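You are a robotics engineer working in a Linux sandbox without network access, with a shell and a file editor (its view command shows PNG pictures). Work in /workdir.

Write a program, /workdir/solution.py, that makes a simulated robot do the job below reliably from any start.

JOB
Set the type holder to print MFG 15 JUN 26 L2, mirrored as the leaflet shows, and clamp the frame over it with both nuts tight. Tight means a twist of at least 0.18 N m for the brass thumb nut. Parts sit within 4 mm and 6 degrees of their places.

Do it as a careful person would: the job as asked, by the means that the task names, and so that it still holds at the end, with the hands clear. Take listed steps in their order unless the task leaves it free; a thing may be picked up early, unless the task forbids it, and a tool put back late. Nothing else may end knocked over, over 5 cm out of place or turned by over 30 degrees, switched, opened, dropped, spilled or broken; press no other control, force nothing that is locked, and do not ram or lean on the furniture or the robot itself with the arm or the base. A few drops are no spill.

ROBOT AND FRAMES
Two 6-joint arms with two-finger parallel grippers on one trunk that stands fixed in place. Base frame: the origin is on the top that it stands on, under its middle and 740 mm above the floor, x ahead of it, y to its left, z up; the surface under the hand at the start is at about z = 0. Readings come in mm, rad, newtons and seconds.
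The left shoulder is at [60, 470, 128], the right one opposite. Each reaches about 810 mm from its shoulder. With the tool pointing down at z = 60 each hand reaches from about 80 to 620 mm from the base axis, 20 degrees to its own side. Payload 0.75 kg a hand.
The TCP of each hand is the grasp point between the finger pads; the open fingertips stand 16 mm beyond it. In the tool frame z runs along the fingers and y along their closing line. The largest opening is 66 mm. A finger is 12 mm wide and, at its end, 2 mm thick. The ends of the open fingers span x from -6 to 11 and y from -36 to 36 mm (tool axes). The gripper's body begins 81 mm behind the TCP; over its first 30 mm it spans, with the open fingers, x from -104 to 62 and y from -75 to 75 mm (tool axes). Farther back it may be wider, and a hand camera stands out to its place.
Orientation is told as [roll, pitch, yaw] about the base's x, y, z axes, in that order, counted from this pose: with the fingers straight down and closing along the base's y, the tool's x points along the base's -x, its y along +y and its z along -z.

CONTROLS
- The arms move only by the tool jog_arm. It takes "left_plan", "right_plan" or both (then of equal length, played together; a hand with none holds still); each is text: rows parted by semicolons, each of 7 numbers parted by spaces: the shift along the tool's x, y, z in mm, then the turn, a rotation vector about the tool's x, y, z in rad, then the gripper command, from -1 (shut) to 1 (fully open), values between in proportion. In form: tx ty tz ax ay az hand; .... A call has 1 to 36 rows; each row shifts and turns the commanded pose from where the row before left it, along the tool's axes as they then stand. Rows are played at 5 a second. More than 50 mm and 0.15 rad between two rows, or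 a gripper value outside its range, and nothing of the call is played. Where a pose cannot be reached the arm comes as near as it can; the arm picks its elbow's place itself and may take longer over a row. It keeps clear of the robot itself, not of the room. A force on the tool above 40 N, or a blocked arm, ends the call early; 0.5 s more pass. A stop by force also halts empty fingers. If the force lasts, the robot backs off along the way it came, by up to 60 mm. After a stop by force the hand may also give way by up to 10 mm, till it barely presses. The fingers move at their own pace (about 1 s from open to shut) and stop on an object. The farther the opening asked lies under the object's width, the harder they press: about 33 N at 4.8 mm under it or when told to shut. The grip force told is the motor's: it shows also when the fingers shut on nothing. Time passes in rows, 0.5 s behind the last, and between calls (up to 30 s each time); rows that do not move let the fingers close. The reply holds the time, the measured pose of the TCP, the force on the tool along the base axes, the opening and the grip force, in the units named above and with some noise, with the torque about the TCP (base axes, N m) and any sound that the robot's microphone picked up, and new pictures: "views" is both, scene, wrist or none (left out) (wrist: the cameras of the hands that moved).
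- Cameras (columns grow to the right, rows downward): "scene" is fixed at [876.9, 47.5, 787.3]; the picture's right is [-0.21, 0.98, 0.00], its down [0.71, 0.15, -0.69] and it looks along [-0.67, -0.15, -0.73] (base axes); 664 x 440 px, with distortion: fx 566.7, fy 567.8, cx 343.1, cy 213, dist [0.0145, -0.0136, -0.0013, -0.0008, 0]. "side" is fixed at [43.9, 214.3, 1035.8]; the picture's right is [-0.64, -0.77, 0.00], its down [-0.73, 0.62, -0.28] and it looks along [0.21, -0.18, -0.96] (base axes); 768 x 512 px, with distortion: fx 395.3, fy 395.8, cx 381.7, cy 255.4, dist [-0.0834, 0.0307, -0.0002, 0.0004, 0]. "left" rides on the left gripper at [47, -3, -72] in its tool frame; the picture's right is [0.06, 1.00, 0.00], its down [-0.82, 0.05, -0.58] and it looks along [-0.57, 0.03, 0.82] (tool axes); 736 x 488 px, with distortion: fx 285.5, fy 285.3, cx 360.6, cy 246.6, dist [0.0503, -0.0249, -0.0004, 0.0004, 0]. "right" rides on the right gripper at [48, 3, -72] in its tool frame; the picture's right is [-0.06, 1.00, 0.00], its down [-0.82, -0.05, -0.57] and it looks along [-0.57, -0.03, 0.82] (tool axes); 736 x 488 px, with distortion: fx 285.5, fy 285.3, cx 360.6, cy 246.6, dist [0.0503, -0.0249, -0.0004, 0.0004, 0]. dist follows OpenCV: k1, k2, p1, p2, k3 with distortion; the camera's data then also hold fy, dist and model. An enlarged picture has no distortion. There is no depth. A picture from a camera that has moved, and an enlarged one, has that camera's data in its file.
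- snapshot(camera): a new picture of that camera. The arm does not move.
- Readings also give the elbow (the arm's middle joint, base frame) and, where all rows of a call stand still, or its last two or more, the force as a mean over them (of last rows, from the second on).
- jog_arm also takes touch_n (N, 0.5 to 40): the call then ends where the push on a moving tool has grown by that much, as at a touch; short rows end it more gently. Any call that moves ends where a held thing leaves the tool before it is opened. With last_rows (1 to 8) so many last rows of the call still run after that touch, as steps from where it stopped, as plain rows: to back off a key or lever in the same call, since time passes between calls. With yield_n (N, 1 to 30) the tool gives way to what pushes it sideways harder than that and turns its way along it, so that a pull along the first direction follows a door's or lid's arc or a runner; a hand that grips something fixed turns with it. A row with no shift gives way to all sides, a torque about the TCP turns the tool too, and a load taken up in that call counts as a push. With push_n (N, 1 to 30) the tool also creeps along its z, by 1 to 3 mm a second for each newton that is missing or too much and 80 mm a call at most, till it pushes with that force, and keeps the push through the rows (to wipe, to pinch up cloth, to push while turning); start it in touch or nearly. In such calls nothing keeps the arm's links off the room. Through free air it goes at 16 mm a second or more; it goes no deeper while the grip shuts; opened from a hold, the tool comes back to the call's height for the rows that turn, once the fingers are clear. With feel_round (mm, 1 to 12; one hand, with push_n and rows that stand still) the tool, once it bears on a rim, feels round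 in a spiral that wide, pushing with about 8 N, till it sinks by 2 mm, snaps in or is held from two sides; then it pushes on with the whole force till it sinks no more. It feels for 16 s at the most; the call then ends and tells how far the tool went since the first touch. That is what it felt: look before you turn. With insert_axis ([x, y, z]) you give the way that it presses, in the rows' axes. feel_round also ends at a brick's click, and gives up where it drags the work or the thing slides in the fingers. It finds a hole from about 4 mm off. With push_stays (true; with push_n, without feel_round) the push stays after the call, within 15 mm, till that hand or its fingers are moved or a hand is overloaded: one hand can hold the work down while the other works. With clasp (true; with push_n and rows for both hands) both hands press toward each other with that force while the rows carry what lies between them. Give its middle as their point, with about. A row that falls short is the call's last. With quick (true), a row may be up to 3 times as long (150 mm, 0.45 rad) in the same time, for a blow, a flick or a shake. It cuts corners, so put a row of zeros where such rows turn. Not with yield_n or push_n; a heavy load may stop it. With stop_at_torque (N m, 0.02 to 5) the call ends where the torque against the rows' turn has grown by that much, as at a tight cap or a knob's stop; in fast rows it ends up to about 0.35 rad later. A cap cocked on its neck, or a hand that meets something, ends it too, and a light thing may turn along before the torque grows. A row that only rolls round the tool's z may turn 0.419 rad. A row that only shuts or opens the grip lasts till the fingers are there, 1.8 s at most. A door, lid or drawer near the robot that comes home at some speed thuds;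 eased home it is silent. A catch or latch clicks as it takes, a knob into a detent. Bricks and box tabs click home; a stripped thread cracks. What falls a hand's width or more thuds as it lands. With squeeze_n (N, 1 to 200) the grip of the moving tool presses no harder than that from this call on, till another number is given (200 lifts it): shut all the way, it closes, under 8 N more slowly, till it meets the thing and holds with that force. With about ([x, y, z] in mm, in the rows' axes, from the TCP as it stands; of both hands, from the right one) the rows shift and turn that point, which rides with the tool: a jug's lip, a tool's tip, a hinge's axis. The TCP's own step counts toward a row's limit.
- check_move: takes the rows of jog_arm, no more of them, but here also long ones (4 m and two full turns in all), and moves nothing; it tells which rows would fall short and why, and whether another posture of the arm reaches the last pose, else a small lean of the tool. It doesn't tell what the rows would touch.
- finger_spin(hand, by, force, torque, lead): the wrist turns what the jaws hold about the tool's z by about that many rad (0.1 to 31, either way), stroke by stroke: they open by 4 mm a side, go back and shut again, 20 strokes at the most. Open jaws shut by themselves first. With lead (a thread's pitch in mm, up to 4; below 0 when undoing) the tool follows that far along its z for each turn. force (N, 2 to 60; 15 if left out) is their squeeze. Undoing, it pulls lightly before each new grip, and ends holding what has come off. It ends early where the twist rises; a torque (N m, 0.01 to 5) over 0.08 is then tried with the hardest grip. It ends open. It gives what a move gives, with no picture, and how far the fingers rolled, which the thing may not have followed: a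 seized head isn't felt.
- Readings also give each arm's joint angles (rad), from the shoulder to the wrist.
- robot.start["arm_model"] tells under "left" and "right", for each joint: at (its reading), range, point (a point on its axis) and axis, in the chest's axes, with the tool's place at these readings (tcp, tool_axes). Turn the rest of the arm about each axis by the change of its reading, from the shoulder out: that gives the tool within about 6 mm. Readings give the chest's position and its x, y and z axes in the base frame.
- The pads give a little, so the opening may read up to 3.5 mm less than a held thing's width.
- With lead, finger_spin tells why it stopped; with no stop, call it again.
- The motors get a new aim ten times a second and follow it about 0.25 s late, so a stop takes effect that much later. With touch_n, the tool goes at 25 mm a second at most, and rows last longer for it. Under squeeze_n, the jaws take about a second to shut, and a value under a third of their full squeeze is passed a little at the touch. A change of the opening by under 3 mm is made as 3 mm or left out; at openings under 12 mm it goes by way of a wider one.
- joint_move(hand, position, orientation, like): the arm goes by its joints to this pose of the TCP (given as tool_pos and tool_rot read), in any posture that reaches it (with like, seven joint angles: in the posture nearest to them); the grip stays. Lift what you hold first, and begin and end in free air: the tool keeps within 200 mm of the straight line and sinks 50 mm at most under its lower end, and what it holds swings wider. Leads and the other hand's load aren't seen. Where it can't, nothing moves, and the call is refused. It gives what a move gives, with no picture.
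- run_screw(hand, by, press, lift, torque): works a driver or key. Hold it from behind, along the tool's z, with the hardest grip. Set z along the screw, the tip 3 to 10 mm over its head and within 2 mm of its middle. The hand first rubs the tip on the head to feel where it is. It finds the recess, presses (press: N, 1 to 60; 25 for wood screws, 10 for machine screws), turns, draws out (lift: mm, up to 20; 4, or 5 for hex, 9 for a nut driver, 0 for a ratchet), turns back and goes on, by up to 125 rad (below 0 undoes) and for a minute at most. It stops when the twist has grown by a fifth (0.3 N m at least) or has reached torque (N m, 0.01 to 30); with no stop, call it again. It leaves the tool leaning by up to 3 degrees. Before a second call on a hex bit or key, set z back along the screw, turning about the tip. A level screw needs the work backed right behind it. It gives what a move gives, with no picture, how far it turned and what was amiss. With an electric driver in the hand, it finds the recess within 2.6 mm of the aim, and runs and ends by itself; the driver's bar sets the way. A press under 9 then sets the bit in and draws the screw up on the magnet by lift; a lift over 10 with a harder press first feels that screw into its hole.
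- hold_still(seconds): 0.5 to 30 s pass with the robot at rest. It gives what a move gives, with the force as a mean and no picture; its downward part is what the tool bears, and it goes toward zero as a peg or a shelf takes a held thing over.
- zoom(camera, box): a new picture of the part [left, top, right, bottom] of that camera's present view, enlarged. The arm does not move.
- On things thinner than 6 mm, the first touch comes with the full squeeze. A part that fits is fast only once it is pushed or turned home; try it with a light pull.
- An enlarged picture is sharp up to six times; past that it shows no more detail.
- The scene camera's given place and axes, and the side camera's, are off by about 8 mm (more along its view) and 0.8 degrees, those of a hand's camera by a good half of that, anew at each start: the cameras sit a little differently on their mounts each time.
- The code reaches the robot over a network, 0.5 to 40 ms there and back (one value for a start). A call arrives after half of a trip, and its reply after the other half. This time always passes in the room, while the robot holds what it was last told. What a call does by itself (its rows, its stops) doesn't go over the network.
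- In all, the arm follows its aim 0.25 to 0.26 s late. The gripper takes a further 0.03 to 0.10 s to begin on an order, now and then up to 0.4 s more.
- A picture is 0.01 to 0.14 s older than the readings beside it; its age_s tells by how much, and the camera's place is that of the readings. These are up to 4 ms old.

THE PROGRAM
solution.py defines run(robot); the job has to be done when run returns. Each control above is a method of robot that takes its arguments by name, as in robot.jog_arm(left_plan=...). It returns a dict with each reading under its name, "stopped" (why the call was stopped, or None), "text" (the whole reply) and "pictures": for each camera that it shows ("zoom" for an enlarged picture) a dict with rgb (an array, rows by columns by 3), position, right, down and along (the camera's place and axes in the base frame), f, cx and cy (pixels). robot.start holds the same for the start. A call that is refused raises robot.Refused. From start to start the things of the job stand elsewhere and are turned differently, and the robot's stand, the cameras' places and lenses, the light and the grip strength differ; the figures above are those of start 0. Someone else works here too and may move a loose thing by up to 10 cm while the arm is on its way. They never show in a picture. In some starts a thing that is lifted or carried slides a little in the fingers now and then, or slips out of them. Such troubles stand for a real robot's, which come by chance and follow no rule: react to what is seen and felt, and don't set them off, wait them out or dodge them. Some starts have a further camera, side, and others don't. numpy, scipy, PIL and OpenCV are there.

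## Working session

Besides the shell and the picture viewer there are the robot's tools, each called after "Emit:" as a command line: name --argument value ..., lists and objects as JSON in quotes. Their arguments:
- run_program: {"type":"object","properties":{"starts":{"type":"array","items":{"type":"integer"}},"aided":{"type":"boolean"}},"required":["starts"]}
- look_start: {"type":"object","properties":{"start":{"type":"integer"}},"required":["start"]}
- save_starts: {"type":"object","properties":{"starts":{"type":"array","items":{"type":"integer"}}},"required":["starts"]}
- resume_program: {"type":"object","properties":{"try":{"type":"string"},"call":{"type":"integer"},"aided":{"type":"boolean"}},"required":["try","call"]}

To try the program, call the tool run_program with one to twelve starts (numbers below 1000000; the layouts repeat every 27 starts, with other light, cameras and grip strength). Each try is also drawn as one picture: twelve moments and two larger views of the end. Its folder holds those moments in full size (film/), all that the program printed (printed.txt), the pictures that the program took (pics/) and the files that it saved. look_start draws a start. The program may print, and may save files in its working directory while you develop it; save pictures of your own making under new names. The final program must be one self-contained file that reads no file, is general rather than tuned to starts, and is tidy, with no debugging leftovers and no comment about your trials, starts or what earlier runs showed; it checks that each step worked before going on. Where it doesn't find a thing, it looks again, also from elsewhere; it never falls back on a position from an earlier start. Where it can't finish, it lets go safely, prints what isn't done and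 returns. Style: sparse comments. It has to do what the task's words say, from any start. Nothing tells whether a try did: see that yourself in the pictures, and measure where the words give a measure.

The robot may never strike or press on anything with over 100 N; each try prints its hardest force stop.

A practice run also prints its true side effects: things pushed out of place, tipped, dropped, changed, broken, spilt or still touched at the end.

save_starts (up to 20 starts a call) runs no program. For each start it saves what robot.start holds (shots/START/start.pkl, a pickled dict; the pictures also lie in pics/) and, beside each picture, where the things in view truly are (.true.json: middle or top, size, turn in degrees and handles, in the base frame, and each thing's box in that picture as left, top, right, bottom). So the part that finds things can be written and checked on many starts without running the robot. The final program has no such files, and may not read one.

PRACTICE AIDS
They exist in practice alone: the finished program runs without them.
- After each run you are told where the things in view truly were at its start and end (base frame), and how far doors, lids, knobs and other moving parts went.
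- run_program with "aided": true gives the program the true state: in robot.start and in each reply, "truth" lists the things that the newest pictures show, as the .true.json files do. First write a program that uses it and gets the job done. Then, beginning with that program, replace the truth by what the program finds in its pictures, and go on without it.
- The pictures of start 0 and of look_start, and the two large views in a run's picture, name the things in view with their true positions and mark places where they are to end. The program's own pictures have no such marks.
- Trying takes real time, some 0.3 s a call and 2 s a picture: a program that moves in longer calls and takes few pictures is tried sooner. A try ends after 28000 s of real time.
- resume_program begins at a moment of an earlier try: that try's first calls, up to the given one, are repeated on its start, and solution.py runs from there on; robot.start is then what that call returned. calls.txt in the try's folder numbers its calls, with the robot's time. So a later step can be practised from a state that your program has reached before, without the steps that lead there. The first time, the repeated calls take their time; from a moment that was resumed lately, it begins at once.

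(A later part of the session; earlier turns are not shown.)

Emit:
run_program --starts '[186,187,188,189,190,191,192,193,194,195,196,197]'

```text
start 186: the program ran to its end; ended at 1011 s after 556 calls; force stops 0; side effects: none; picture: runs/093_start186/film.png
truly, at the start (base frame, mm): mfg type middle [317.0, 324.0, 19.0], turned -107.0 degrees; figure one type middle [193.0, 300.0, 19.0], turned -107.0 degrees; figure five type middle [230.0, 228.0, 19.0], turned -107.0 degrees; june type middle [280.0, 395.0, 19.0], turned -107.0 degrees; figure two type middle [227.0, 411.0, 19.0], turned -107.0 degrees; figure six type middle [284.0, 212.0, 19.0], turned -107.0 degrees; letter l type middle [264.0, 340.0, 19.0], turned -107.0 degrees; figure two type middle [301.0, 268.0, 19.0], turned -107.0 degrees; clamp frame middle [334.0, -294.0, 17.0], turned -112.0 degrees; brass thumb nut middle [359.0, -83.0, 6.0], turned -86.0 degrees; brass thumb nut middle [447.0, -207.0, 6.0], turned 63.0 degrees; figure three type middle [334.0, 379.0, 19.0], turned -107.0 degrees; leaflet middle [577.0, 51.0, 133.0], turned -88.0 degrees; july type middle [247.0, 284.0, 19.0], turned -107.0 degrees; figure seven type middle [210.0, 356.0, 19.0], turned -107.0 degrees; type case middle [255.0, 312.0, 6.0], turned -107.0 degrees
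truly, at the end (base frame, mm): mfg type middle [285.0, -61.0, 39.0], turned -90.0 degrees; figure one type middle [285.0, -36.0, 39.0], turned -90.0 degrees; figure five type middle [285.0, -22.0, 39.0], turned -90.0 degrees; june type middle [285.0, 3.0, 39.0], turned -90.0 degrees; figure two type middle [285.0, 28.0, 39.0], turned -90.0 degrees; figure six type middle [285.0, 42.0, 39.0], turned -90.0 degrees; letter l type middle [285.0, 56.0, 39.0], turned -90.0 degrees; figure two type middle [285.0, 70.0, 39.0], turned -90.0 degrees; clamp frame middle [284.0, 0.0, 39.0], turned -90.0 degrees; brass thumb nut middle [285.0, 112.0, 47.0], turned 172.0 degrees; brass thumb nut middle [285.0, -112.0, 47.0], turned 26.0 degrees; figure seven type middle [210.0, 356.0, 19.0], turned -107.0 degrees; july type middle [247.0, 284.0, 19.0], turned -107.0 degrees; type case middle [255.0, 312.0, 6.0], turned -107.0 degrees; exp type middle [177.0, 244.0, 19.0], turned -107.0 degrees; figure three type middle [334.0, 379.0, 19.0], turned -107.0 degrees

start 187: the program ran to its end; ended at 984 s after 541 calls; force stops 0; side effects: none; picture: runs/093_start187/film.png
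truly, at the start (base frame, mm): mfg type middle [296.0, 250.0, 19.0], turned -113.0 degrees; figure one type middle [171.0, 242.0, 19.0], turned -113.0 degrees; figure five type middle [199.0, 166.0, 19.0], turned -113.0 degrees; june type middle [268.0, 326.0, 19.0], turned -113.0 degrees; figure two type middle [217.0, 348.0, 19.0], turned -113.0 degrees; figure six type middle [250.0, 144.0, 19.0], turned -113.0 degrees; letter l type middle [245.0, 273.0, 19.0], turned -113.0 degrees; figure two type middle [273.0, 197.0, 19.0], turned -113.0 degrees; clamp frame middle [306.0, -399.0, 17.0], turned -113.0 degrees; brass thumb nut middle [96.0, -137.0, 6.0], turned 29.0 degrees; brass thumb nut middle [330.0, -149.0, 6.0], turned 108.0 degrees; leaflet middle [508.0, -111.0, 133.0], turned -87.0 degrees; july type middle [222.0, 219.0, 19.0], turned -113.0 degrees; figure three type middle [319.0, 304.0, 19.0], turned -113.0 degrees; type case middle [233.0, 246.0, 6.0], turned -113.0 degrees; exp type middle [148.0, 188.0, 19.0], turned -113.0 degrees
truly, at the end (base frame, mm): mfg type middle [235.0, -111.0, 39.0], turned -90.0 degrees; figure one type middle [235.0, -86.0, 39.0], turned -90.0 degrees; figure five type middle [235.0, -72.0, 39.0], turned -90.0 degrees; june type middle [235.0, -47.0, 39.0], turned -90.0 degrees; figure two type middle [235.0, -22.0, 39.0], turned -90.0 degrees; figure six type middle [235.0, -8.0, 39.0], turned -90.0 degrees; letter l type middle [235.0, 6.0, 39.0], turned -90.0 degrees; figure two type middle [235.0, 20.0, 39.0], turned -90.0 degrees; clamp frame middle [235.0, -51.0, 39.0], turned -90.0 degrees; brass thumb nut middle [235.0, 62.0, 47.0], turned 129.0 degrees; brass thumb nut middle [235.0, -162.0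, 47.0], turned -71.0 degrees; figure seven type middle [194.0, 295.0, 19.0], turned -113.0 degrees; figure three type middle [319.0, 304.0, 19.0], turned -113.0 degrees; frame rest middle [305.0, -399.0, 7.0], turned -113.0 degrees; july type middle [222.0, 219.0, 19.0], turned -113.0 degrees; type case middle [233.0, 246.0, 6.0], turned -113.0 degrees

start 188: the program ran to its end; ended at 1015 s after 566 calls; force stops 0; side effects: none; picture: runs/093_start188/film.png
truly, at the start (base frame, mm): mfg type middle [263.0, 264.0, 19.0], turned -91.0 degrees; figure one type middle [149.0, 209.0, 19.0], turned -91.0 degrees; figure five type middle [204.0, 149.0, 19.0], turned -91.0 degrees; june type middle [208.0, 323.0, 19.0], turned -91.0 degrees; figure two type middle [152.0, 325.0, 19.0], turned -91.0 degrees; figure six type middle [260.0, 148.0, 19.0], turned -91.0 degrees; letter l type middle [207.0, 265.0, 19.0], turned -91.0 degrees; figure two type middle [261.0, 206.0, 19.0], turned -91.0 degrees; clamp frame middle [303.0, -351.0, 17.0], turned -107.0 degrees; brass thumb nut middle [82.0, -243.0, 6.0], turned 131.0 degrees; brass thumb nut middle [448.0, -322.0, 6.0], turned -6.0 degrees; leaflet middle [511.0, -56.0, 133.0], turned -93.0 degrees; figure three type middle [264.0, 322.0, 19.0], turned -91.0 degrees; july type middle [205.0, 207.0, 19.0], turned -91.0 degrees; type case middle [206.0, 236.0, 6.0], turned -91.0 degrees; figure seven type middle [151.0, 267.0, 19.0], turned -91.0 degrees
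truly, at the end (base frame, mm): mfg type middle [235.0, -111.0, 39.0], turned -90.0 degrees; figure one type middle [235.0, -86.0, 39.0], turned -90.0 degrees; figure five type middle [235.0, -72.0, 39.0], turned -90.0 degrees; june type middle [235.0, -47.0, 39.0], turned -90.0 degrees; figure two type middle [235.0, 20.0, 39.0], turned -90.0 degrees; figure six type middle [235.0, -8.0, 39.0], turned -90.0 degrees; letter l type middle [235.0, 6.0, 39.0], turned -90.0 degrees; figure two type middle [235.0, -22.0, 39.0], turned -90.0 degrees; clamp frame middle [234.0, -51.0, 39.0], turned -90.0 degrees; brass thumb nut middle [235.0, 62.0, 47.0], turned -142.0 degrees; brass thumb nut middle [235.0, -162.0, 47.0], turned 56.0 degrees; figure three type middle [264.0, 322.0, 19.0], turned -91.0 degrees; frame rest middle [304.0, -351.0, 7.0], turned -107.0 degrees; figure seven type middle [151.0, 267.0, 19.0], turned -91.0 degrees; type case middle [206.0, 236.0, 6.0], turned -91.0 degrees; july type middle [205.0, 207.0, 19.0], turned -91.0 degrees

start 189: the program ran to its end; ended at 959 s after 549 calls; force stops 0; side effects: none; picture: runs/093_start189/film.png
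truly, at the start (base frame, mm): mfg type middle [237.0, 238.0, 19.0], turned -81.0 degrees; figure one type middle [135.0, 163.0, 19.0], turned -81.0 degrees; figure five type middle [200.0, 114.0, 19.0], turned -81.0 degrees; june type middle [173.0, 286.0, 19.0], turned -81.0 degrees; figure two type middle [117.0, 278.0, 19.0], turned -81.0 degrees; figure six type middle [255.0, 123.0, 19.0], turned -81.0 degrees; letter l type middle [182.0, 229.0, 19.0], turned -81.0 degrees; figure two type middle [246.0, 180.0, 19.0], turned -81.0 degrees; clamp frame middle [365.0, -339.0, 17.0], turned -101.0 degrees; brass thumb nut middle [167.0, -305.0, 6.0], turned 48.0 degrees; brass thumb nut middle [260.0, -358.0, 6.0], turned 91.0 degrees; july type middle [191.0, 172.0, 19.0], turned -81.0 degrees; type case middle [186.0, 200.0, 6.0], turned -81.0 degrees; figure three type middle [228.0, 295.0, 19.0], turned -81.0 degrees; exp type middle [144.0, 106.0, 19.0], turned -81.0 degrees; leaflet middle [524.0, 52.0, 133.0], turned -105.0 degrees
truly, at the end (base frame, mm): mfg type middle [285.0, -111.0, 39.0], turned -90.0 degrees; figure one type middle [285.0, -86.0, 39.0], turned -90.0 degrees; figure five type middle [285.0, -72.0, 39.0], turned -90.0 degrees; june type middle [285.0, -47.0, 39.0], turned -90.0 degrees; figure two type middle [285.0, 20.0, 39.0], turned -90.0 degrees; figure six type middle [285.0, -8.0, 39.0], turned -90.0 degrees; letter l type middle [285.0, 6.0, 39.0], turned -90.0 degrees; figure two type middle [285.0, -22.0, 39.0], turned -90.0 degrees; clamp frame middle [285.0, -49.0, 39.0], turned -90.0 degrees; brass thumb nut middle [285.0, 62.0, 47.0], turned 53.0 degrees; brass thumb nut middle [285.0, -162.0, 47.0], turned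 -174.0 degrees; figure three type middle [228.0, 295.0, 19.0], turned -81.0 degrees; frame rest middle [365.0, -340.0, 7.0], turned -101.0 degrees; figure seven type middle [126.0, 220.0, 19.0], turned -81.0 degrees; type case middle [186.0, 200.0, 6.0], turned -81.0 degrees; july type middle [191.0, 172.0, 19.0], turned -81.0 degrees

start 190: the program ran to its end; ended at 457 s after 414 calls; force stops 0; side effects: none; picture: runs/093_start190/film.png
truly, at the start (base frame, mm): mfg type middle [209.0, 279.0, 19.0], turned -73.0 degrees; figure one type middle [119.0, 191.0, 19.0], turned -73.0 degrees; figure five type middle [190.0, 152.0, 19.0], turned -73.0 degrees; june type middle [138.0, 318.0, 19.0], turned -73.0 degrees; figure two type middle [85.0, 301.0, 19.0], turned -73.0 degrees; figure six type middle [243.0, 168.0, 19.0], turned -73.0 degrees; letter l type middle [155.0, 263.0, 19.0], turned -73.0 degrees; figure two type middle [226.0, 224.0, 19.0], turned -73.0 degrees; clamp frame middle [256.0, -345.0, 17.0], turned -90.0 degrees; brass thumb nut middle [144.0, -135.0, 6.0], turned 90.0 degrees; brass thumb nut middle [34.0, -262.0, 6.0], turned -89.0 degrees; leaflet middle [454.0, 56.0, 133.0], turned -85.0 degrees; figure three type middle [192.0, 334.0, 19.0], turned -73.0 degrees; july type middle [172.0, 207.0, 19.0], turned -73.0 degrees; type case middle [164.0, 235.0, 6.0], turned -73.0 degrees; figure seven type middle [102.0, 246.0, 19.0], turned -73.0 degrees
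truly, at the end (base frame, mm): mfg type middle [235.0, -111.0, 39.0], turned -90.0 degrees; figure one type middle [235.0, -86.0, 39.0], turned -90.0 degrees; figure five type middle [235.0, -72.0, 39.0], turned -90.0 degrees; june type middle [235.0, -47.0, 39.0], turned -90.0 degrees; figure two type middle [235.0, 20.0, 39.0], turned -90.0 degrees; figure six type middle [235.0, -8.0, 39.0], turned -90.0 degrees; letter l type middle [235.0, 6.0, 39.0], turned -90.0 degrees; figure two type middle [235.0, -22.0, 39.0], turned -90.0 degrees; clamp frame middle [184.0, -55.0, 8.0], turned -90.0 degrees; brass thumb nut middle [144.0, -135.0, 6.0], turned 90.0 degrees; brass thumb nut middle [34.0, -262.0, 6.0], turned -89.0 degrees; figure three type middle [192.0, 334.0, 19.0], turned -73.0 degrees; frame rest middle [256.0, -345.0, 7.0], turned -90.0 degrees; july type middle [172.0, 207.0, 19.0], turned -73.0 degrees; type case middle [164.0, 235.0, 6.0], turned -73.0 degrees; figure seven type middle [102.0, 246.0, 19.0], turned -73.0 degrees
Stopped: the frame is out of reach. Not done: laying the frame, tightening the right nut, tightening the left nut.

start 191: the program ran to its end; ended at 921 s after 518 calls; force stops 0; side effects: none; picture: runs/093_start191/film.png
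truly, at the start (base frame, mm): mfg type middle [317.0, 302.0, 19.0], turned -104.0 degrees; figure one type middle [195.0, 273.0, 19.0], turned -104.0 degrees; figure five type middle [234.0, 203.0, 19.0], turned -104.0 degrees; june type middle [278.0, 372.0, 19.0], turned -104.0 degrees; figure two type middle [223.0, 386.0, 19.0], turned -104.0 degrees; figure six type middle [289.0, 189.0, 19.0], turned -104.0 degrees; letter l type middle [263.0, 316.0, 19.0], turned -104.0 degrees; figure two type middle [303.0, 245.0, 19.0], turned -104.0 degrees; clamp frame middle [252.0, -351.0, 17.0], turned -74.0 degrees; brass thumb nut middle [150.0, 26.0, 6.0], turned -95.0 degrees; brass thumb nut middle [345.0, -379.0, 6.0], turned 29.0 degrees; leaflet middle [480.0, -97.0, 133.0], turned -84.0 degrees; july type middle [249.0, 259.0, 19.0], turned -104.0 degrees; figure three type middle [332.0, 358.0, 19.0], turned -104.0 degrees; type case middle [256.0, 287.0, 6.0], turned -104.0 degrees; exp type middle [180.0, 217.0, 19.0], turned -104.0 degrees
truly, at the end (base frame, mm): mfg type middle [235.0, -111.0, 39.0], turned -90.0 degrees; figure one type middle [235.0, -86.0, 39.0], turned -90.0 degrees; figure five type middle [235.0, -72.0, 39.0], turned -90.0 degrees; june type middle [235.0, -47.0, 39.0], turned -90.0 degrees; figure two type middle [235.0, 20.0, 39.0], turned -90.0 degrees; figure six type middle [235.0, -8.0, 39.0], turned -90.0 degrees; letter l type middle [235.0, 6.0, 39.0], turned -90.0 degrees; figure two type middle [235.0, -22.0, 39.0], turned -90.0 degrees; clamp frame middle [235.0, -51.0, 39.0], turned -90.0 degrees; brass thumb nut middle [235.0, 62.0, 47.0], turned -107.0 degrees; brass thumb nut middle [235.0, -162.0, 47.0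], turned 12.0 degrees; figure seven type middle [209.0, 329.0, 19.0], turned -104.0 degrees; july type middle [249.0, 259.0, 19.0], turned -104.0 degrees; frame rest middle [252.0, -351.0, 7.0], turned -74.0 degrees; figure three type middle [332.0, 358.0, 19.0], turned -104.0 degrees; type case middle [256.0, 287.0, 6.0], turned -104.0 degrees

start 192: the program ran to its end; ended at 921 s after 491 calls; force stops 0; side effects: none; picture: runs/093_start192/film.png
truly, at the start (base frame, mm): mfg type middle [346.0, 297.0, 19.0], turned -97.0 degrees; figure one type middle [228.0, 253.0, 19.0], turned -97.0 degrees; figure five type middle [276.0, 188.0, 19.0], turned -97.0 degrees; june type middle [297.0, 361.0, 19.0], turned -97.0 degrees; figure two type middle [242.0, 368.0, 19.0], turned -97.0 degrees; figure six type middle [332.0, 181.0, 19.0], turned -97.0 degrees; letter l type middle [290.0, 303.0, 19.0], turned -97.0 degrees; figure two type middle [339.0, 239.0, 19.0], turned -97.0 degrees; clamp frame middle [311.0, -349.0, 17.0], turned -59.0 degrees; brass thumb nut middle [339.0, -58.0, 6.0], turned 25.0 degrees; brass thumb nut middle [341.0, -112.0, 6.0], turned 76.0 degrees; july type middle [283.0, 246.0, 19.0], turned -97.0 degrees; figure seven type middle [235.0, 310.0, 19.0], turned -97.0 degrees; figure three type middle [353.0, 354.0, 19.0], turned -97.0 degrees; type case middle [287.0, 275.0, 6.0], turned -97.0 degrees; exp type middle [221.0, 195.0, 19.0], turned -97.0 degrees
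truly, at the end (base frame, mm): mfg type middle [285.0, -61.0, 39.0], turned -90.0 degrees; figure one type middle [285.0, -36.0, 39.0], turned -90.0 degrees; figure five type middle [285.0, -22.0, 39.0], turned -90.0 degrees; june type middle [285.0, 3.0, 39.0], turned -90.0 degrees; figure two type middle [285.0, 28.0, 39.0], turned -90.0 degrees; figure six type middle [285.0, 42.0, 39.0], turned -90.0 degrees; letter l type middle [285.0, 56.0, 39.0], turned -90.0 degrees; figure two type middle [285.0, 70.0, 39.0], turned -90.0 degrees; clamp frame middle [284.0, 0.0, 39.0], turned -90.0 degrees; brass thumb nut middle [285.0, 112.0, 47.0], turned 12.0 degrees; brass thumb nut middle [285.0, -112.0, 47.0], turned 89.0 degrees; figure seven type middle [235.0, 310.0, 19.0], turned -97.0 degrees; july type middle [283.0, 246.0, 19.0], turned -97.0 degrees; frame rest middle [311.0, -349.0, 7.0], turned -59.0 degrees; type case middle [287.0, 275.0, 6.0], turned -97.0 degrees; figure three type middle [353.0, 354.0, 19.0], turned -97.0 degrees

start 193: the program ran to its end; ended at 952 s after 537 calls; force stops 0; side effects: none; picture: runs/093_start193/film.png
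truly, at the start (base frame, mm): mfg type middle [279.0, 246.0, 19.0], turned -111.0 degrees; figure one type middle [154.0, 231.0, 19.0], turned -111.0 degrees; figure five type middle [186.0, 157.0, 19.0], turned -111.0 degrees; june type middle [247.0, 320.0, 19.0], turned -111.0 degrees; figure two type middle [194.0, 339.0, 19.0], turned -111.0 degrees; figure six type middle [238.0, 137.0, 19.0], turned -111.0 degrees; letter l type middle [226.0, 265.0, 19.0], turned -111.0 degrees; figure two type middle [258.0, 191.0, 19.0], turned -111.0 degrees; clamp frame middle [346.0, -340.0, 17.0], turned -115.0 degrees; brass thumb nut middle [378.0, 47.0, 6.0], turned 79.0 degrees; brass thumb nut middle [236.0, -249.0, 6.0], turned 74.0 degrees; leaflet middle [542.0, -19.0, 133.0], turned -92.0 degrees; figure three type middle [299.0, 300.0, 19.0], turned -111.0 degrees; july type middle [206.0, 211.0, 19.0], turned -111.0 degrees; type case middle [216.0, 238.0, 6.0], turned -111.0 degrees; figure seven type middle [174.0, 285.0, 19.0], turned -111.0 degrees
truly, at the end (base frame, mm): mfg type middle [285.0, -111.0, 39.0], turned -90.0 degrees; figure one type middle [285.0, -86.0, 39.0], turned -90.0 degrees; figure five type middle [285.0, -72.0, 39.0], turned -90.0 degrees; june type middle [285.0, -47.0, 39.0], turned -90.0 degrees; figure two type middle [285.0, -22.0, 39.0], turned -90.0 degrees; figure six type middle [285.0, -8.0, 39.0], turned -90.0 degrees; letter l type middle [285.0, 6.0, 39.0], turned -90.0 degrees; figure two type middle [285.0, 20.0, 39.0], turned -90.0 degrees; clamp frame middle [285.0, -49.0, 39.0], turned -90.0 degrees; brass thumb nut middle [285.0, 62.0, 47.0], turned -114.0 degrees; brass thumb nut middle [285.0,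 -162.0, 47.0], turned 161.0 degrees; figure three type middle [299.0, 300.0, 19.0], turned -111.0 degrees; figure seven type middle [174.0, 285.0, 19.0], turned -111.0 degrees; frame rest middle [346.0, -340.0, 7.0], turned -115.0 degrees; july type middle [206.0, 211.0, 19.0], turned -111.0 degrees; type case middle [216.0, 238.0, 6.0], turned -111.0 degrees

start 194: the program ran to its end; ended at 1049 s after 695 calls; force stops 0; side effects: none; picture: runs/093_start194/film.png
truly, at the start (base frame, mm): mfg type middle [212.0, 273.0, 19.0], turned -60.0 degrees; figure one type middle [144.0, 167.0, 19.0], turned -60.0 degrees; figure five type middle [221.0, 145.0, 19.0], turned -60.0 degrees; june type middle [134.0, 295.0, 19.0], turned -60.0 degrees; figure two type middle [86.0, 267.0, 19.0], turned -60.0 degrees; figure six type middle [270.0, 173.0, 19.0], turned -60.0 degrees; letter l type middle [163.0, 245.0, 19.0], turned -60.0 degrees; figure two type middle [241.0, 223.0, 19.0], turned -60.0 degrees; clamp frame middle [402.0, -374.0, 17.0], turned -78.0 degrees; brass thumb nut middle [399.0, -24.0, 6.0], turned -3.0 degrees; brass thumb nut middle [167.0, -397.0, 6.0], turned 172.0 degrees; july type middle [192.0, 195.0, 19.0], turned -60.0 degrees; exp type middle [173.0, 117.0, 19.0], turned -60.0 degrees; type case middle [178.0, 220.0, 6.0], turned -60.0 degrees; leaflet middle [595.0, -35.0, 133.0], turned -90.0 degrees; figure seven type middle [115.0, 217.0, 19.0], turned -60.0 degrees
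truly, at the end (base frame, mm): mfg type middle [285.0, -111.0, 39.0], turned -90.0 degrees; figure one type middle [285.0, -86.0, 39.0], turned -90.0 degrees; figure five type middle [285.0, -72.0, 39.0], turned -90.0 degrees; june type middle [285.0, -47.0, 39.0], turned -90.0 degrees; figure two type middle [285.0, 20.0, 39.0], turned -90.0 degrees; figure six type middle [285.0, -8.0, 39.0], turned -90.0 degrees; letter l type middle [285.0, 6.0, 39.0], turned -90.0 degrees; figure two type middle [285.0, -22.0, 39.0], turned -90.0 degrees; clamp frame middle [285.0, -50.0, 39.0], turned -90.0 degrees; brass thumb nut middle [285.0, 62.0, 47.0], turned 5.0 degrees; brass thumb nut middle [285.0, -162.0, 47.0], turned 100.0 degrees; figure three type middle [183.0, 323.0, 19.0], turned -60.0 degrees; july type middle [192.0, 195.0, 19.0], turned -60.0 degrees; type case middle [178.0, 220.0, 6.0], turned -60.0 degrees; frame rest middle [402.0, -374.0, 7.0], turned -78.0 degrees; figure seven type middle [115.0, 217.0, 19.0], turned -60.0 degrees

start 195: the program ran to its end; ended at 994 s after 565 calls; force stops 0; side effects: none; picture: runs/093_start195/film.png
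truly, at the start (base frame, mm): mfg type middle [332.0, 339.0, 19.0], turned -107.0 degrees; figure one type middle [208.0, 317.0, 19.0], turned -107.0 degrees; figure five type middle [244.0, 245.0, 19.0], turned -107.0 degrees; june type middle [295.0, 411.0, 19.0], turned -107.0 degrees; figure two type middle [242.0, 428.0, 19.0], turned -107.0 degrees; figure six type middle [298.0, 228.0, 19.0], turned -107.0 degrees; letter l type middle [278.0, 356.0, 19.0], turned -107.0 degrees; figure two type middle [315.0, 284.0, 19.0], turned -107.0 degrees; clamp frame middle [334.0, -257.0, 17.0], turned -110.0 degrees; brass thumb nut middle [194.0, -76.0, 6.0], turned 152.0 degrees; brass thumb nut middle [152.0, -356.0, 6.0], turned 0.0 degrees; july type middle [261.0, 300.0, 19.0], turned -107.0 degrees; figure three type middle [349.0, 395.0, 19.0], turned -107.0 degrees; figure seven type middle [225.0, 372.0, 19.0], turned -107.0 degrees; type case middle [270.0, 328.0, 6.0], turned -107.0 degrees; exp type middle [191.0, 261.0, 19.0], turned -107.0 degrees
truly, at the end (base frame, mm): mfg type middle [285.0, -61.0, 39.0], turned -90.0 degrees; figure one type middle [285.0, -36.0, 39.0], turned -90.0 degrees; figure five type middle [285.0, -22.0, 39.0], turned -90.0 degrees; june type middle [285.0, 3.0, 39.0], turned -90.0 degrees; figure two type middle [285.0, 28.0, 39.0], turned -90.0 degrees; figure six type middle [285.0, 42.0, 39.0], turned -90.0 degrees; letter l type middle [285.0, 56.0, 39.0], turned -90.0 degrees; figure two type middle [285.0, 70.0, 39.0], turned -90.0 degrees; clamp frame middle [285.0, -1.0, 39.0], turned -90.0 degrees; brass thumb nut middle [285.0, 112.0, 47.0], turned 166.0 degrees; brass thumb nut middle [285.0, -112.0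, 47.0], turned 9.0 degrees; july type middle [261.0, 300.0, 19.0], turned -107.0 degrees; figure seven type middle [225.0, 372.0, 19.0], turned -107.0 degrees; exp type middle [191.0, 261.0, 19.0], turned -107.0 degrees; type case middle [270.0, 328.0, 6.0], turned -107.0 degrees; figure three type middle [349.0, 395.0, 19.0], turned -107.0 degrees

start 196: the program ran to its end; ended at 983 s after 566 calls; force stops 0; side effects: none; picture: runs/093_start196/film.png
truly, at the start (base frame, mm): mfg type middle [176.0, 286.0, 19.0], turned -57.0 degrees; figure one type middle [115.0, 176.0, 19.0], turned -57.0 degrees; figure five type middle [193.0, 158.0, 19.0], turned -57.0 degrees; june type middle [98.0, 303.0, 19.0], turned -57.0 degrees; figure two type middle [51.0, 273.0, 19.0], turned -57.0 degrees; figure six type middle [240.0, 189.0, 19.0], turned -57.0 degrees; letter l type middle [130.0, 255.0, 19.0], turned -57.0 degrees; figure two type middle [208.0, 237.0, 19.0], turned -57.0 degrees; clamp frame middle [261.0, -355.0, 17.0], turned -90.0 degrees; brass thumb nut middle [127.0, -199.0, 6.0], turned 169.0 degrees; brass thumb nut middle [38.0, -216.0, 6.0], turned 31.0 degrees; sealed box carton middle [550.0, -490.0, 65.0], turned -86.0 degrees; frame rest middle [261.0, -355.0, 7.0], turned -90.0 degrees; figure three type middle [144.0, 334.0, 19.0], turned -57.0 degrees; july type middle [161.0, 207.0, 19.0], turned -57.0 degrees; type case middle [146.0, 231.0, 6.0], turned -57.0 degrees
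truly, at the end (base frame, mm): mfg type middle [235.0, -111.0, 39.0], turned -90.0 degrees; figure one type middle [235.0, -86.0, 39.0], turned -90.0 degrees; figure five type middle [235.0, -72.0, 39.0], turned -90.0 degrees; june type middle [235.0, -47.0, 39.0], turned -90.0 degrees; figure two type middle [235.0, 20.0, 39.0], turned -90.0 degrees; figure six type middle [235.0, -8.0, 39.0], turned -90.0 degrees; letter l type middle [235.0, 6.0, 39.0], turned -90.0 degrees; figure two type middle [235.0, -22.0, 39.0], turned -90.0 degrees; clamp frame middle [235.0, -50.0, 39.0], turned -90.0 degrees; brass thumb nut middle [235.0, 62.0, 47.0], turned -111.0 degrees; brass thumb nut middle [235.0, -162.0, 47.0], turned 128.0 degrees; frame rest middle [262.0, -355.0, 7.0], turned -90.0 degrees; figure three type middle [144.0, 334.0, 19.0], turned -57.0 degrees; july type middle [161.0, 207.0, 19.0], turned -57.0 degrees; type case middle [146.0, 231.0, 6.0], turned -57.0 degrees; figure seven type middle [83.0, 224.0, 19.0], turned -57.0 degrees

start 197: the program ran to its end; ended at 917 s after 528 calls; force stops 0; side effects: none; picture: runs/093_start197/film.png
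truly, at the start (base frame, mm): mfg type middle [224.0, 245.0, 19.0], turned -94.0 degrees; figure one type middle [108.0, 195.0, 19.0], turned -94.0 degrees; figure five type middle [160.0, 133.0, 19.0], turned -94.0 degrees; june type middle [172.0, 306.0, 19.0], turned -94.0 degrees; figure two type middle [116.0, 310.0, 19.0], turned -94.0 degrees; figure six type middle [215.0, 129.0, 19.0], turned -94.0 degrees; letter l type middle [168.0, 249.0, 19.0], turned -94.0 degrees; figure two type middle [219.0, 187.0, 19.0], turned -94.0 degrees; clamp frame middle [268.0, -306.0, 17.0], turned -120.0 degrees; brass thumb nut middle [154.0, 1.0, 6.0], turned -175.0 degrees; brass thumb nut middle [357.0, -94.0, 6.0], turned -69.0 degrees; leaflet middle [529.0, 22.0, 133.0], turned -93.0 degrees; july type middle [164.0, 191.0, 19.0], turned -94.0 degrees; exp type middle [104.0, 137.0, 19.0], turned -94.0 degrees; figure three type middle [228.0, 303.0, 19.0], turned -94.0 degrees; type case middle [166.0, 220.0, 6.0], turned -94.0 degrees
truly, at the end (base frame, mm): mfg type middle [235.0, -111.0, 39.0], turned -90.0 degrees; figure one type middle [235.0, -86.0, 39.0], turned -90.0 degrees; figure five type middle [235.0, -72.0, 39.0], turned -90.0 degrees; june type middle [235.0, -47.0, 39.0], turned -90.0 degrees; figure two type middle [235.0, -22.0, 39.0], turned -90.0 degrees; figure six type middle [235.0, -8.0, 39.0], turned -90.0 degrees; letter l type middle [235.0, 6.0, 39.0], turned -90.0 degrees; figure two type middle [235.0, 20.0, 39.0], turned -90.0 degrees; clamp frame middle [234.0, -51.0, 39.0], turned -90.0 degrees; brass thumb nut middle [235.0, 62.0, 47.0], turned -168.0 degrees; brass thumb nut middle [235.0, -162.0, 47.0], turned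 10.0 degrees; figure three type middle [228.0, 303.0, 19.0], turned -94.0 degrees; frame rest middle [268.0, -306.0, 7.0], turned -120.0 degrees; figure seven type middle [112.0, 252.0, 19.0], turned -94.0 degrees; type case middle [166.0, 220.0, 6.0], turned -94.0 degrees; july type middle [164.0, 191.0, 19.0], turned -94.0 degrees
```

View /workdir/runs/093_start190/film.png

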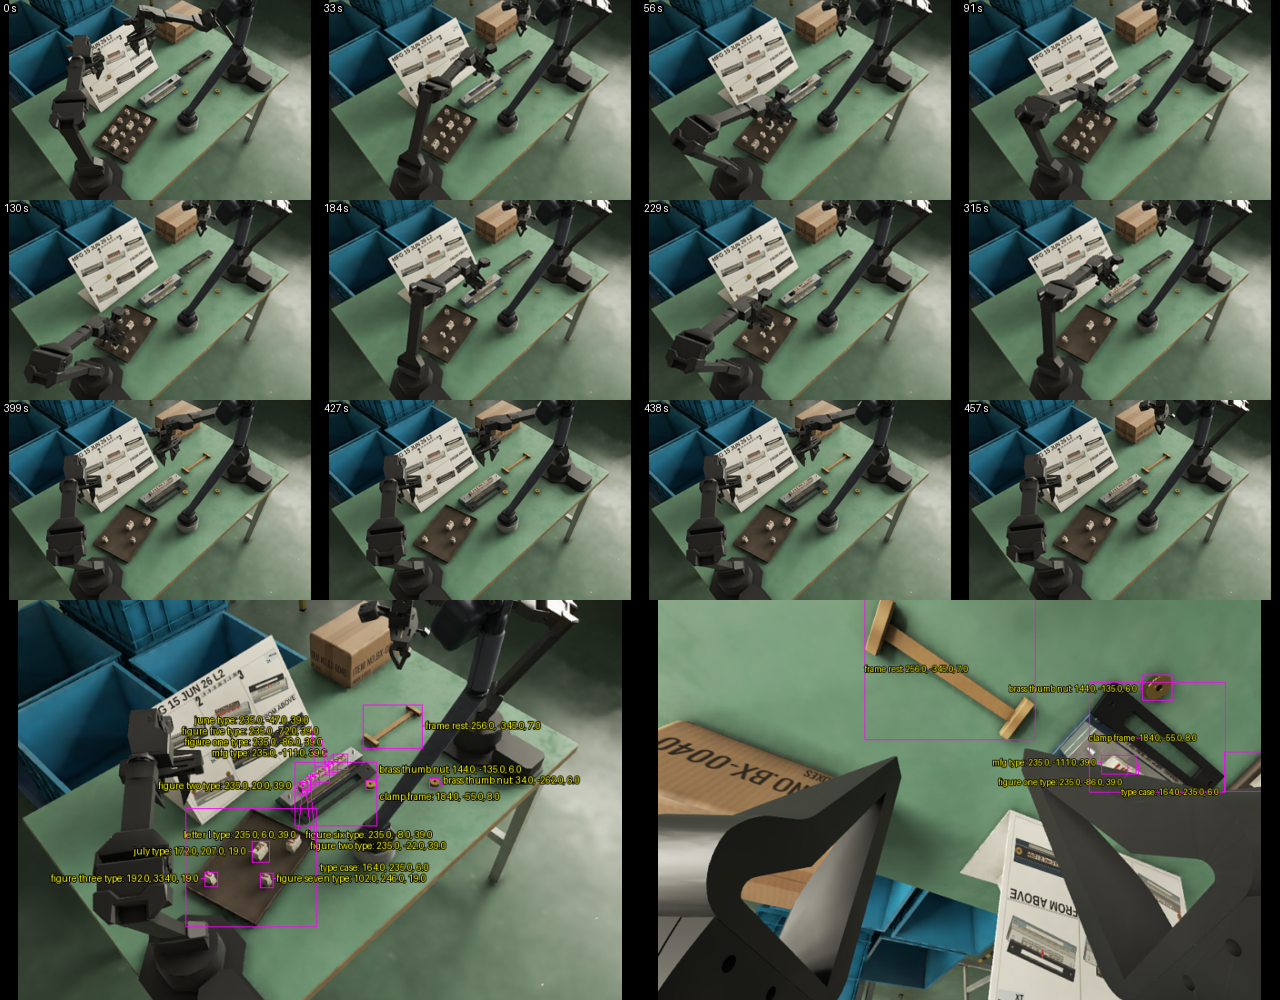

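```bash
cd /workdir && cat src/70_frame.py && tail -n 70 runs/093_start190/calls.txt | cut -c1-170
```

```text
class Framer:
    """Lays the frame over the line with the right hand."""

    OPEN, CARRY = 54.0, 120.0

    def __init__(self, bench):
        self.bench, self.arm = bench, bench.right
        self.rest = None

    def locate(self):
        arm, bench = self.arm, self.bench
        spots = [fit.pose[:2, 3] for fit in map(find_frame, bench.fixed_pictures()) if fit]
        spots = [spot for spot in spots if spot[1] < 0][:1] + [(300, -310), (200, -240), (400, -270), bench.holder[:2, 3] - (0, 80)]
        for x, y in spots:
            bench.overview(arm, x - 10, max(y, -330), 260)
            picture = arm.look()
            fit = find_frame(picture, 0.04) or self.rest is not None and find_fallen_frame(picture)
            if fit:
                return fit.pose
        raise Trouble("the frame wasn't found")

    def measure(self, guess, spread, rolls=(0,)):
        picture = self.arm.look()
        picture.free = picture.without(*self.bench.row_bodies())
        fits = [Fit(picture, frame_edges, guess @ pose(turn=rot(X * roll)), spread).search() for roll in rolls]
        fit = max(fits, key=lambda fit: fit.score + 0.05 * (fit is fits[0]))
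        if fit.score < 0.55 or fit.count < 60:
            raise Trouble("the frame wasn't seen clearly")
        return fit.pose

    def adapted(self, T, hold):
        """The hold for a frame that may lean: with the hand rolled less, and its fingertips above the holder."""
        roll = np.arcsin(T[2, 1])
        grasp = T @ pose(turn=rot(X * (np.clip(roll, -0.3, 0.3) - roll))) @ hold
        edge = carry(T, [(0, v, -FRAME_THICKNESS) for v in (-20, 20)])[:, 2].min()
        tip = carry(grasp, [FINGERTIP + Y * v for v in (-20, 20)])[:, 2].min()
        lowest = -np.inf if self.bench.beside_holder(T) else HOLDER_TOP + 1.2
        return inv(T) @ shifted(grasp, Z * (max(edge - 2.5, lowest) - tip))

    def best_hold(self, T):
        """The hold with which the frame can be laid, and the nearest one with which it can be taken."""
        arm, bench = self.arm, self.bench
        for aside, tilt, yaw in product((0, 15, -15, 30, -30, 45, -45), (0, -0.15, 0.15, -0.3, 0.3), (np.pi, 0)):
            hold = pointing((aside, 0, -FRAME_THICKNESS - 2.5), yaw, tilt) @ pose(-FINGERTIP)
            grip = self.adapted(T, hold)
            if ((bench.clearance(T @ grip, self.OPEN) > 2 or not bench.beside_holder(T))
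                    and arm.reaches(bench.in_holder(0, 0, 20) @ hold, bend=0.9) and bench.can_take(arm, T @ grip, self.CARRY)):
                return hold, grip
        raise Trouble("the frame is out of reach")

    def pick(self, T):
        arm, bench = self.arm, self.bench
        arm.opening = self.OPEN
        T = T @ flat(0, 0, 0, np.pi * (abs(wrap(yaw_of(T) - yaw_of(bench.holder))) > np.pi / 2))
        hold, grip = self.best_hold(T)
        bench.travel(arm, shifted(T @ grip, Z * 75), self.CARRY, 6)
        T = self.measure(T, [8, 8, 6, 0.05, 0.03, 0.04], (0,) if self.rest is None else (0, -0.2, 0.2))
        if T[2, 2] < 0.995 or bench.beside_holder(T) and bench.clearance(T @ grip, self.OPEN) < 2:
            hold, grip = self.best_hold(T)
            bench.travel(arm, shifted(T @ grip, Z * 75), self.CARRY, 6)
        arm.settle(shifted(T @ grip, Z * 25), 2.5, 2)
        T = self.measure(T, [2, 2, 2, 0.01, 0.01, 0.01])
        bench.take(arm, T @ grip, T)
        self.rest = arm.origin = arm.origin if self.rest is None else self.rest
        self.check_held(hold)
        return hold

    def check_held(self, hold):
        arm = self.arm
        if not 35 < arm.width < 42:
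            raise Trouble("the frame isn't in the fingers")
        picture = arm.look()
        picture.free = picture.without(*self.bench.row_bodies())
        if arm.measure_load(picture, frame_edges, [3, 1, 3, 0.02, 0.05, 0.02]) < 0.5:
            raise Trouble("the frame isn't seen in the fingers")
        tip = carry(inv(arm.held), FINGERTIP)
        if (-tip[2] < (4.7 if self.bench.setbacks < 4 else 3) or abs(tip - carry(hold, FINGERTIP))[0] > 12
                or norm(rotvec(arm.held @ hold)) > 0.25):
            raise Trouble("the frame has slid in the fingers")

    def lay(self, hold):
        """Dips one bar beside the line, brings it against the type and feels for the studs."""
        arm, bench = self.arm, self.bench

        def at(u, v, height, roll=0.0):
            return bench.in_holder(u, v, height) @ pose(turn=rot(X * roll)) @ pose(Z * FRAME_THICKNESS) @ inv(arm.held)

        def height(u=0.0):
            return carry(inv(bench.holder) @ arm.load, (u, 0, -FRAME_THICKNESS))[2]

        def sight(spread):
            bench.sight_holder(arm, spread, *(carry(arm.load, bar) for bar in frame_bars()), model=line_edges(bench.row))

        bench.travel(arm, at(0, -50, 55), self.CARRY, 8, step=20)
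        self.check_held(hold)
        sight(6)
        arm.settle(at(1.3, -32, 32), 2.5, 2, step=12)
        sight(2)
        arm.settle(at(1.3, -2.5, 27, 0.2), 1.5, 3, step=8)
        self.check_held(hold)
        sight(1.5)
        arm.settle(at(1.3, -2.5, 22, 0.2), 1.2, 3, step=5)
        arm.move(at(1.3, -2.5, 12, 0.2), step=2.5)
        arm.move(at(1.3, 3.5, 12, 0.2), at(1.3, 3.5, 11.5), at(1.3, 0, 11), step=2.5)
        for u in (0.5, -2, -5, 0, 3, 6):
            level = min(height(), STUD_HEIGHT) - 4
            arm.move(at(u, -4, level), at(u, 4, level), at(u, 0, level), at(u / 2, 0, level - 4), step=2)
            if height() < 10.5:
                arm.move(at(0, -2, 3), at(0, 2, 0), at(0, 0, -3), step=2.5)
            if 4 <= height() < 8.5:
                self.check_held(hold)
            if height() < 4 or height() < 8.5 and abs(height(STUD_AT) - height(-STUD_AT)) < 10:
                arm.move(at(0, 0, height()), step=2.5)
                arm.grip(self.OPEN)
                arm.rise(70)
                return True
        arm.move(at(0, 0, 35), step=6)
        return False

    def on_holder(self):
        """The frame's pose if it is seen to lie along the holder, and whether it is down over the studs."""
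        arm, bench = self.arm, self.bench
        bench.above_holder(arm)
        bench.sight_holder(arm, 6, model=line_edges(bench.row, holder_base), least=0.35)
        picture = arm.look(bench.holder[:3, 3], 210)
        holder = Fit(picture, line_edges(bench.row, holder_base), bench.holder, [1, 1, 1, 0.01, 0.01, 0.01]).refine().pose
        picture.free, seat = picture.without(*bench.row_bodies()), holder @ pose(Z * FRAME_THICKNESS)
        leans = [((0, 0, 1), 0 * X), ((0, 0, 7), -0.06 * Y), ((0, 0, 7), 0.06 * Y), ((0, 0, 16), 0 * X),
                 ((0, 8, 13), -0.6 * X), ((0, -8, 13), 0.6 * X)]
        fit = (best_frame(picture, [seat], [1, 1, 1, 0.01, 0.01, 0.01], 0.6)
               or best_frame(picture, [seat @ pose(up, rot(lean)) for up, lean in leans], [5, 4, 4, 0.1, 0.02, 0.03], 0.5))
        if fit is None:
            return None, False
        ends = carry(inv(seat) @ fit.pose, [(-STUD_AT, 0, 0), (STUD_AT, 0, 0)]) - [(-STUD_AT, 0, 0), (STUD_AT, 0, 0)]
        return bench.holder @ inv(holder) @ fit.pose, bool((abs(ends) < (2.5, 2, 4)).all())

    def fit_frame(self):
        T = None
        if self.rest is None:
            self.bench.take_bearings(self.arm)
            self.bench.read_line(self.arm)
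        else:
            T, seated = self.on_holder()
            if seated:
                return
        hold = self.pick(self.locate() if T is None else T)
        if not (any(self.lay(hold) for _ in range(3)) and self.on_holder()[1]):
            raise Trouble("the frame isn't down over the studs")
345 404.7 s snapshot
346 407.1 s jog_arm
347 407.1 s snapshot
348 407.1 s snapshot
349 409.5 s jog_arm
350 409.5 s snapshot
351 409.7 s zoom
352 410.1 s snapshot
353 410.5 s snapshot
354 412.9 s jog_arm
355 412.9 s snapshot
356 412.9 s snapshot
357 415.3 s jog_arm
358 415.3 s snapshot
359 415.4 s zoom
360 415.8 s snapshot
361 416.2 s snapshot
362 418.6 s jog_arm
363 418.6 s snapshot
364 418.6 s snapshot
365 420.9 s jog_arm
366 420.9 s snapshot
367 421.1 s zoom
368 421.5 s snapshot
369 421.9 s snapshot
370 424.3 s jog_arm
371 424.3 s snapshot
372 424.3 s snapshot
373 426.7 s jog_arm
374 426.7 s snapshot
375 426.9 s zoom
376 427.2 s snapshot
377 427.6 s snapshot
378 430.0 s jog_arm
379 430.0 s snapshot
380 430.1 s snapshot
381 432.4 s jog_arm
382 432.4 s snapshot
383 432.6 s zoom
384 432.9 s snapshot
385 433.3 s snapshot
386 435.6 s jog_arm
387 435.6 s snapshot
388 435.7 s snapshot
389 438.0 s jog_arm
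390 438.0 s snapshot
391 438.1 s zoom
392 438.5 s snapshot
393 438.9 s snapshot
394 441.3 s jog_arm
395 441.3 s snapshot
396 441.3 s snapshot
397 443.6 s jog_arm
398 443.6 s snapshot
399 443.8 s zoom
400 444.1 s snapshot
401 444.5 s snapshot
402 446.9 s jog_arm
403 446.9 s snapshot
404 446.9 s snapshot
405 449.2 s jog_arm
406 449.3 s snapshot
407 449.4 s zoom
408 449.8 s snapshot
409 450.1 s snapshot
410 452.5 s jog_arm
411 452.5 s snapshot
412 452.5 s snapshot
413 453.9 s jog_arm
414 457.2 s jog_arm
```

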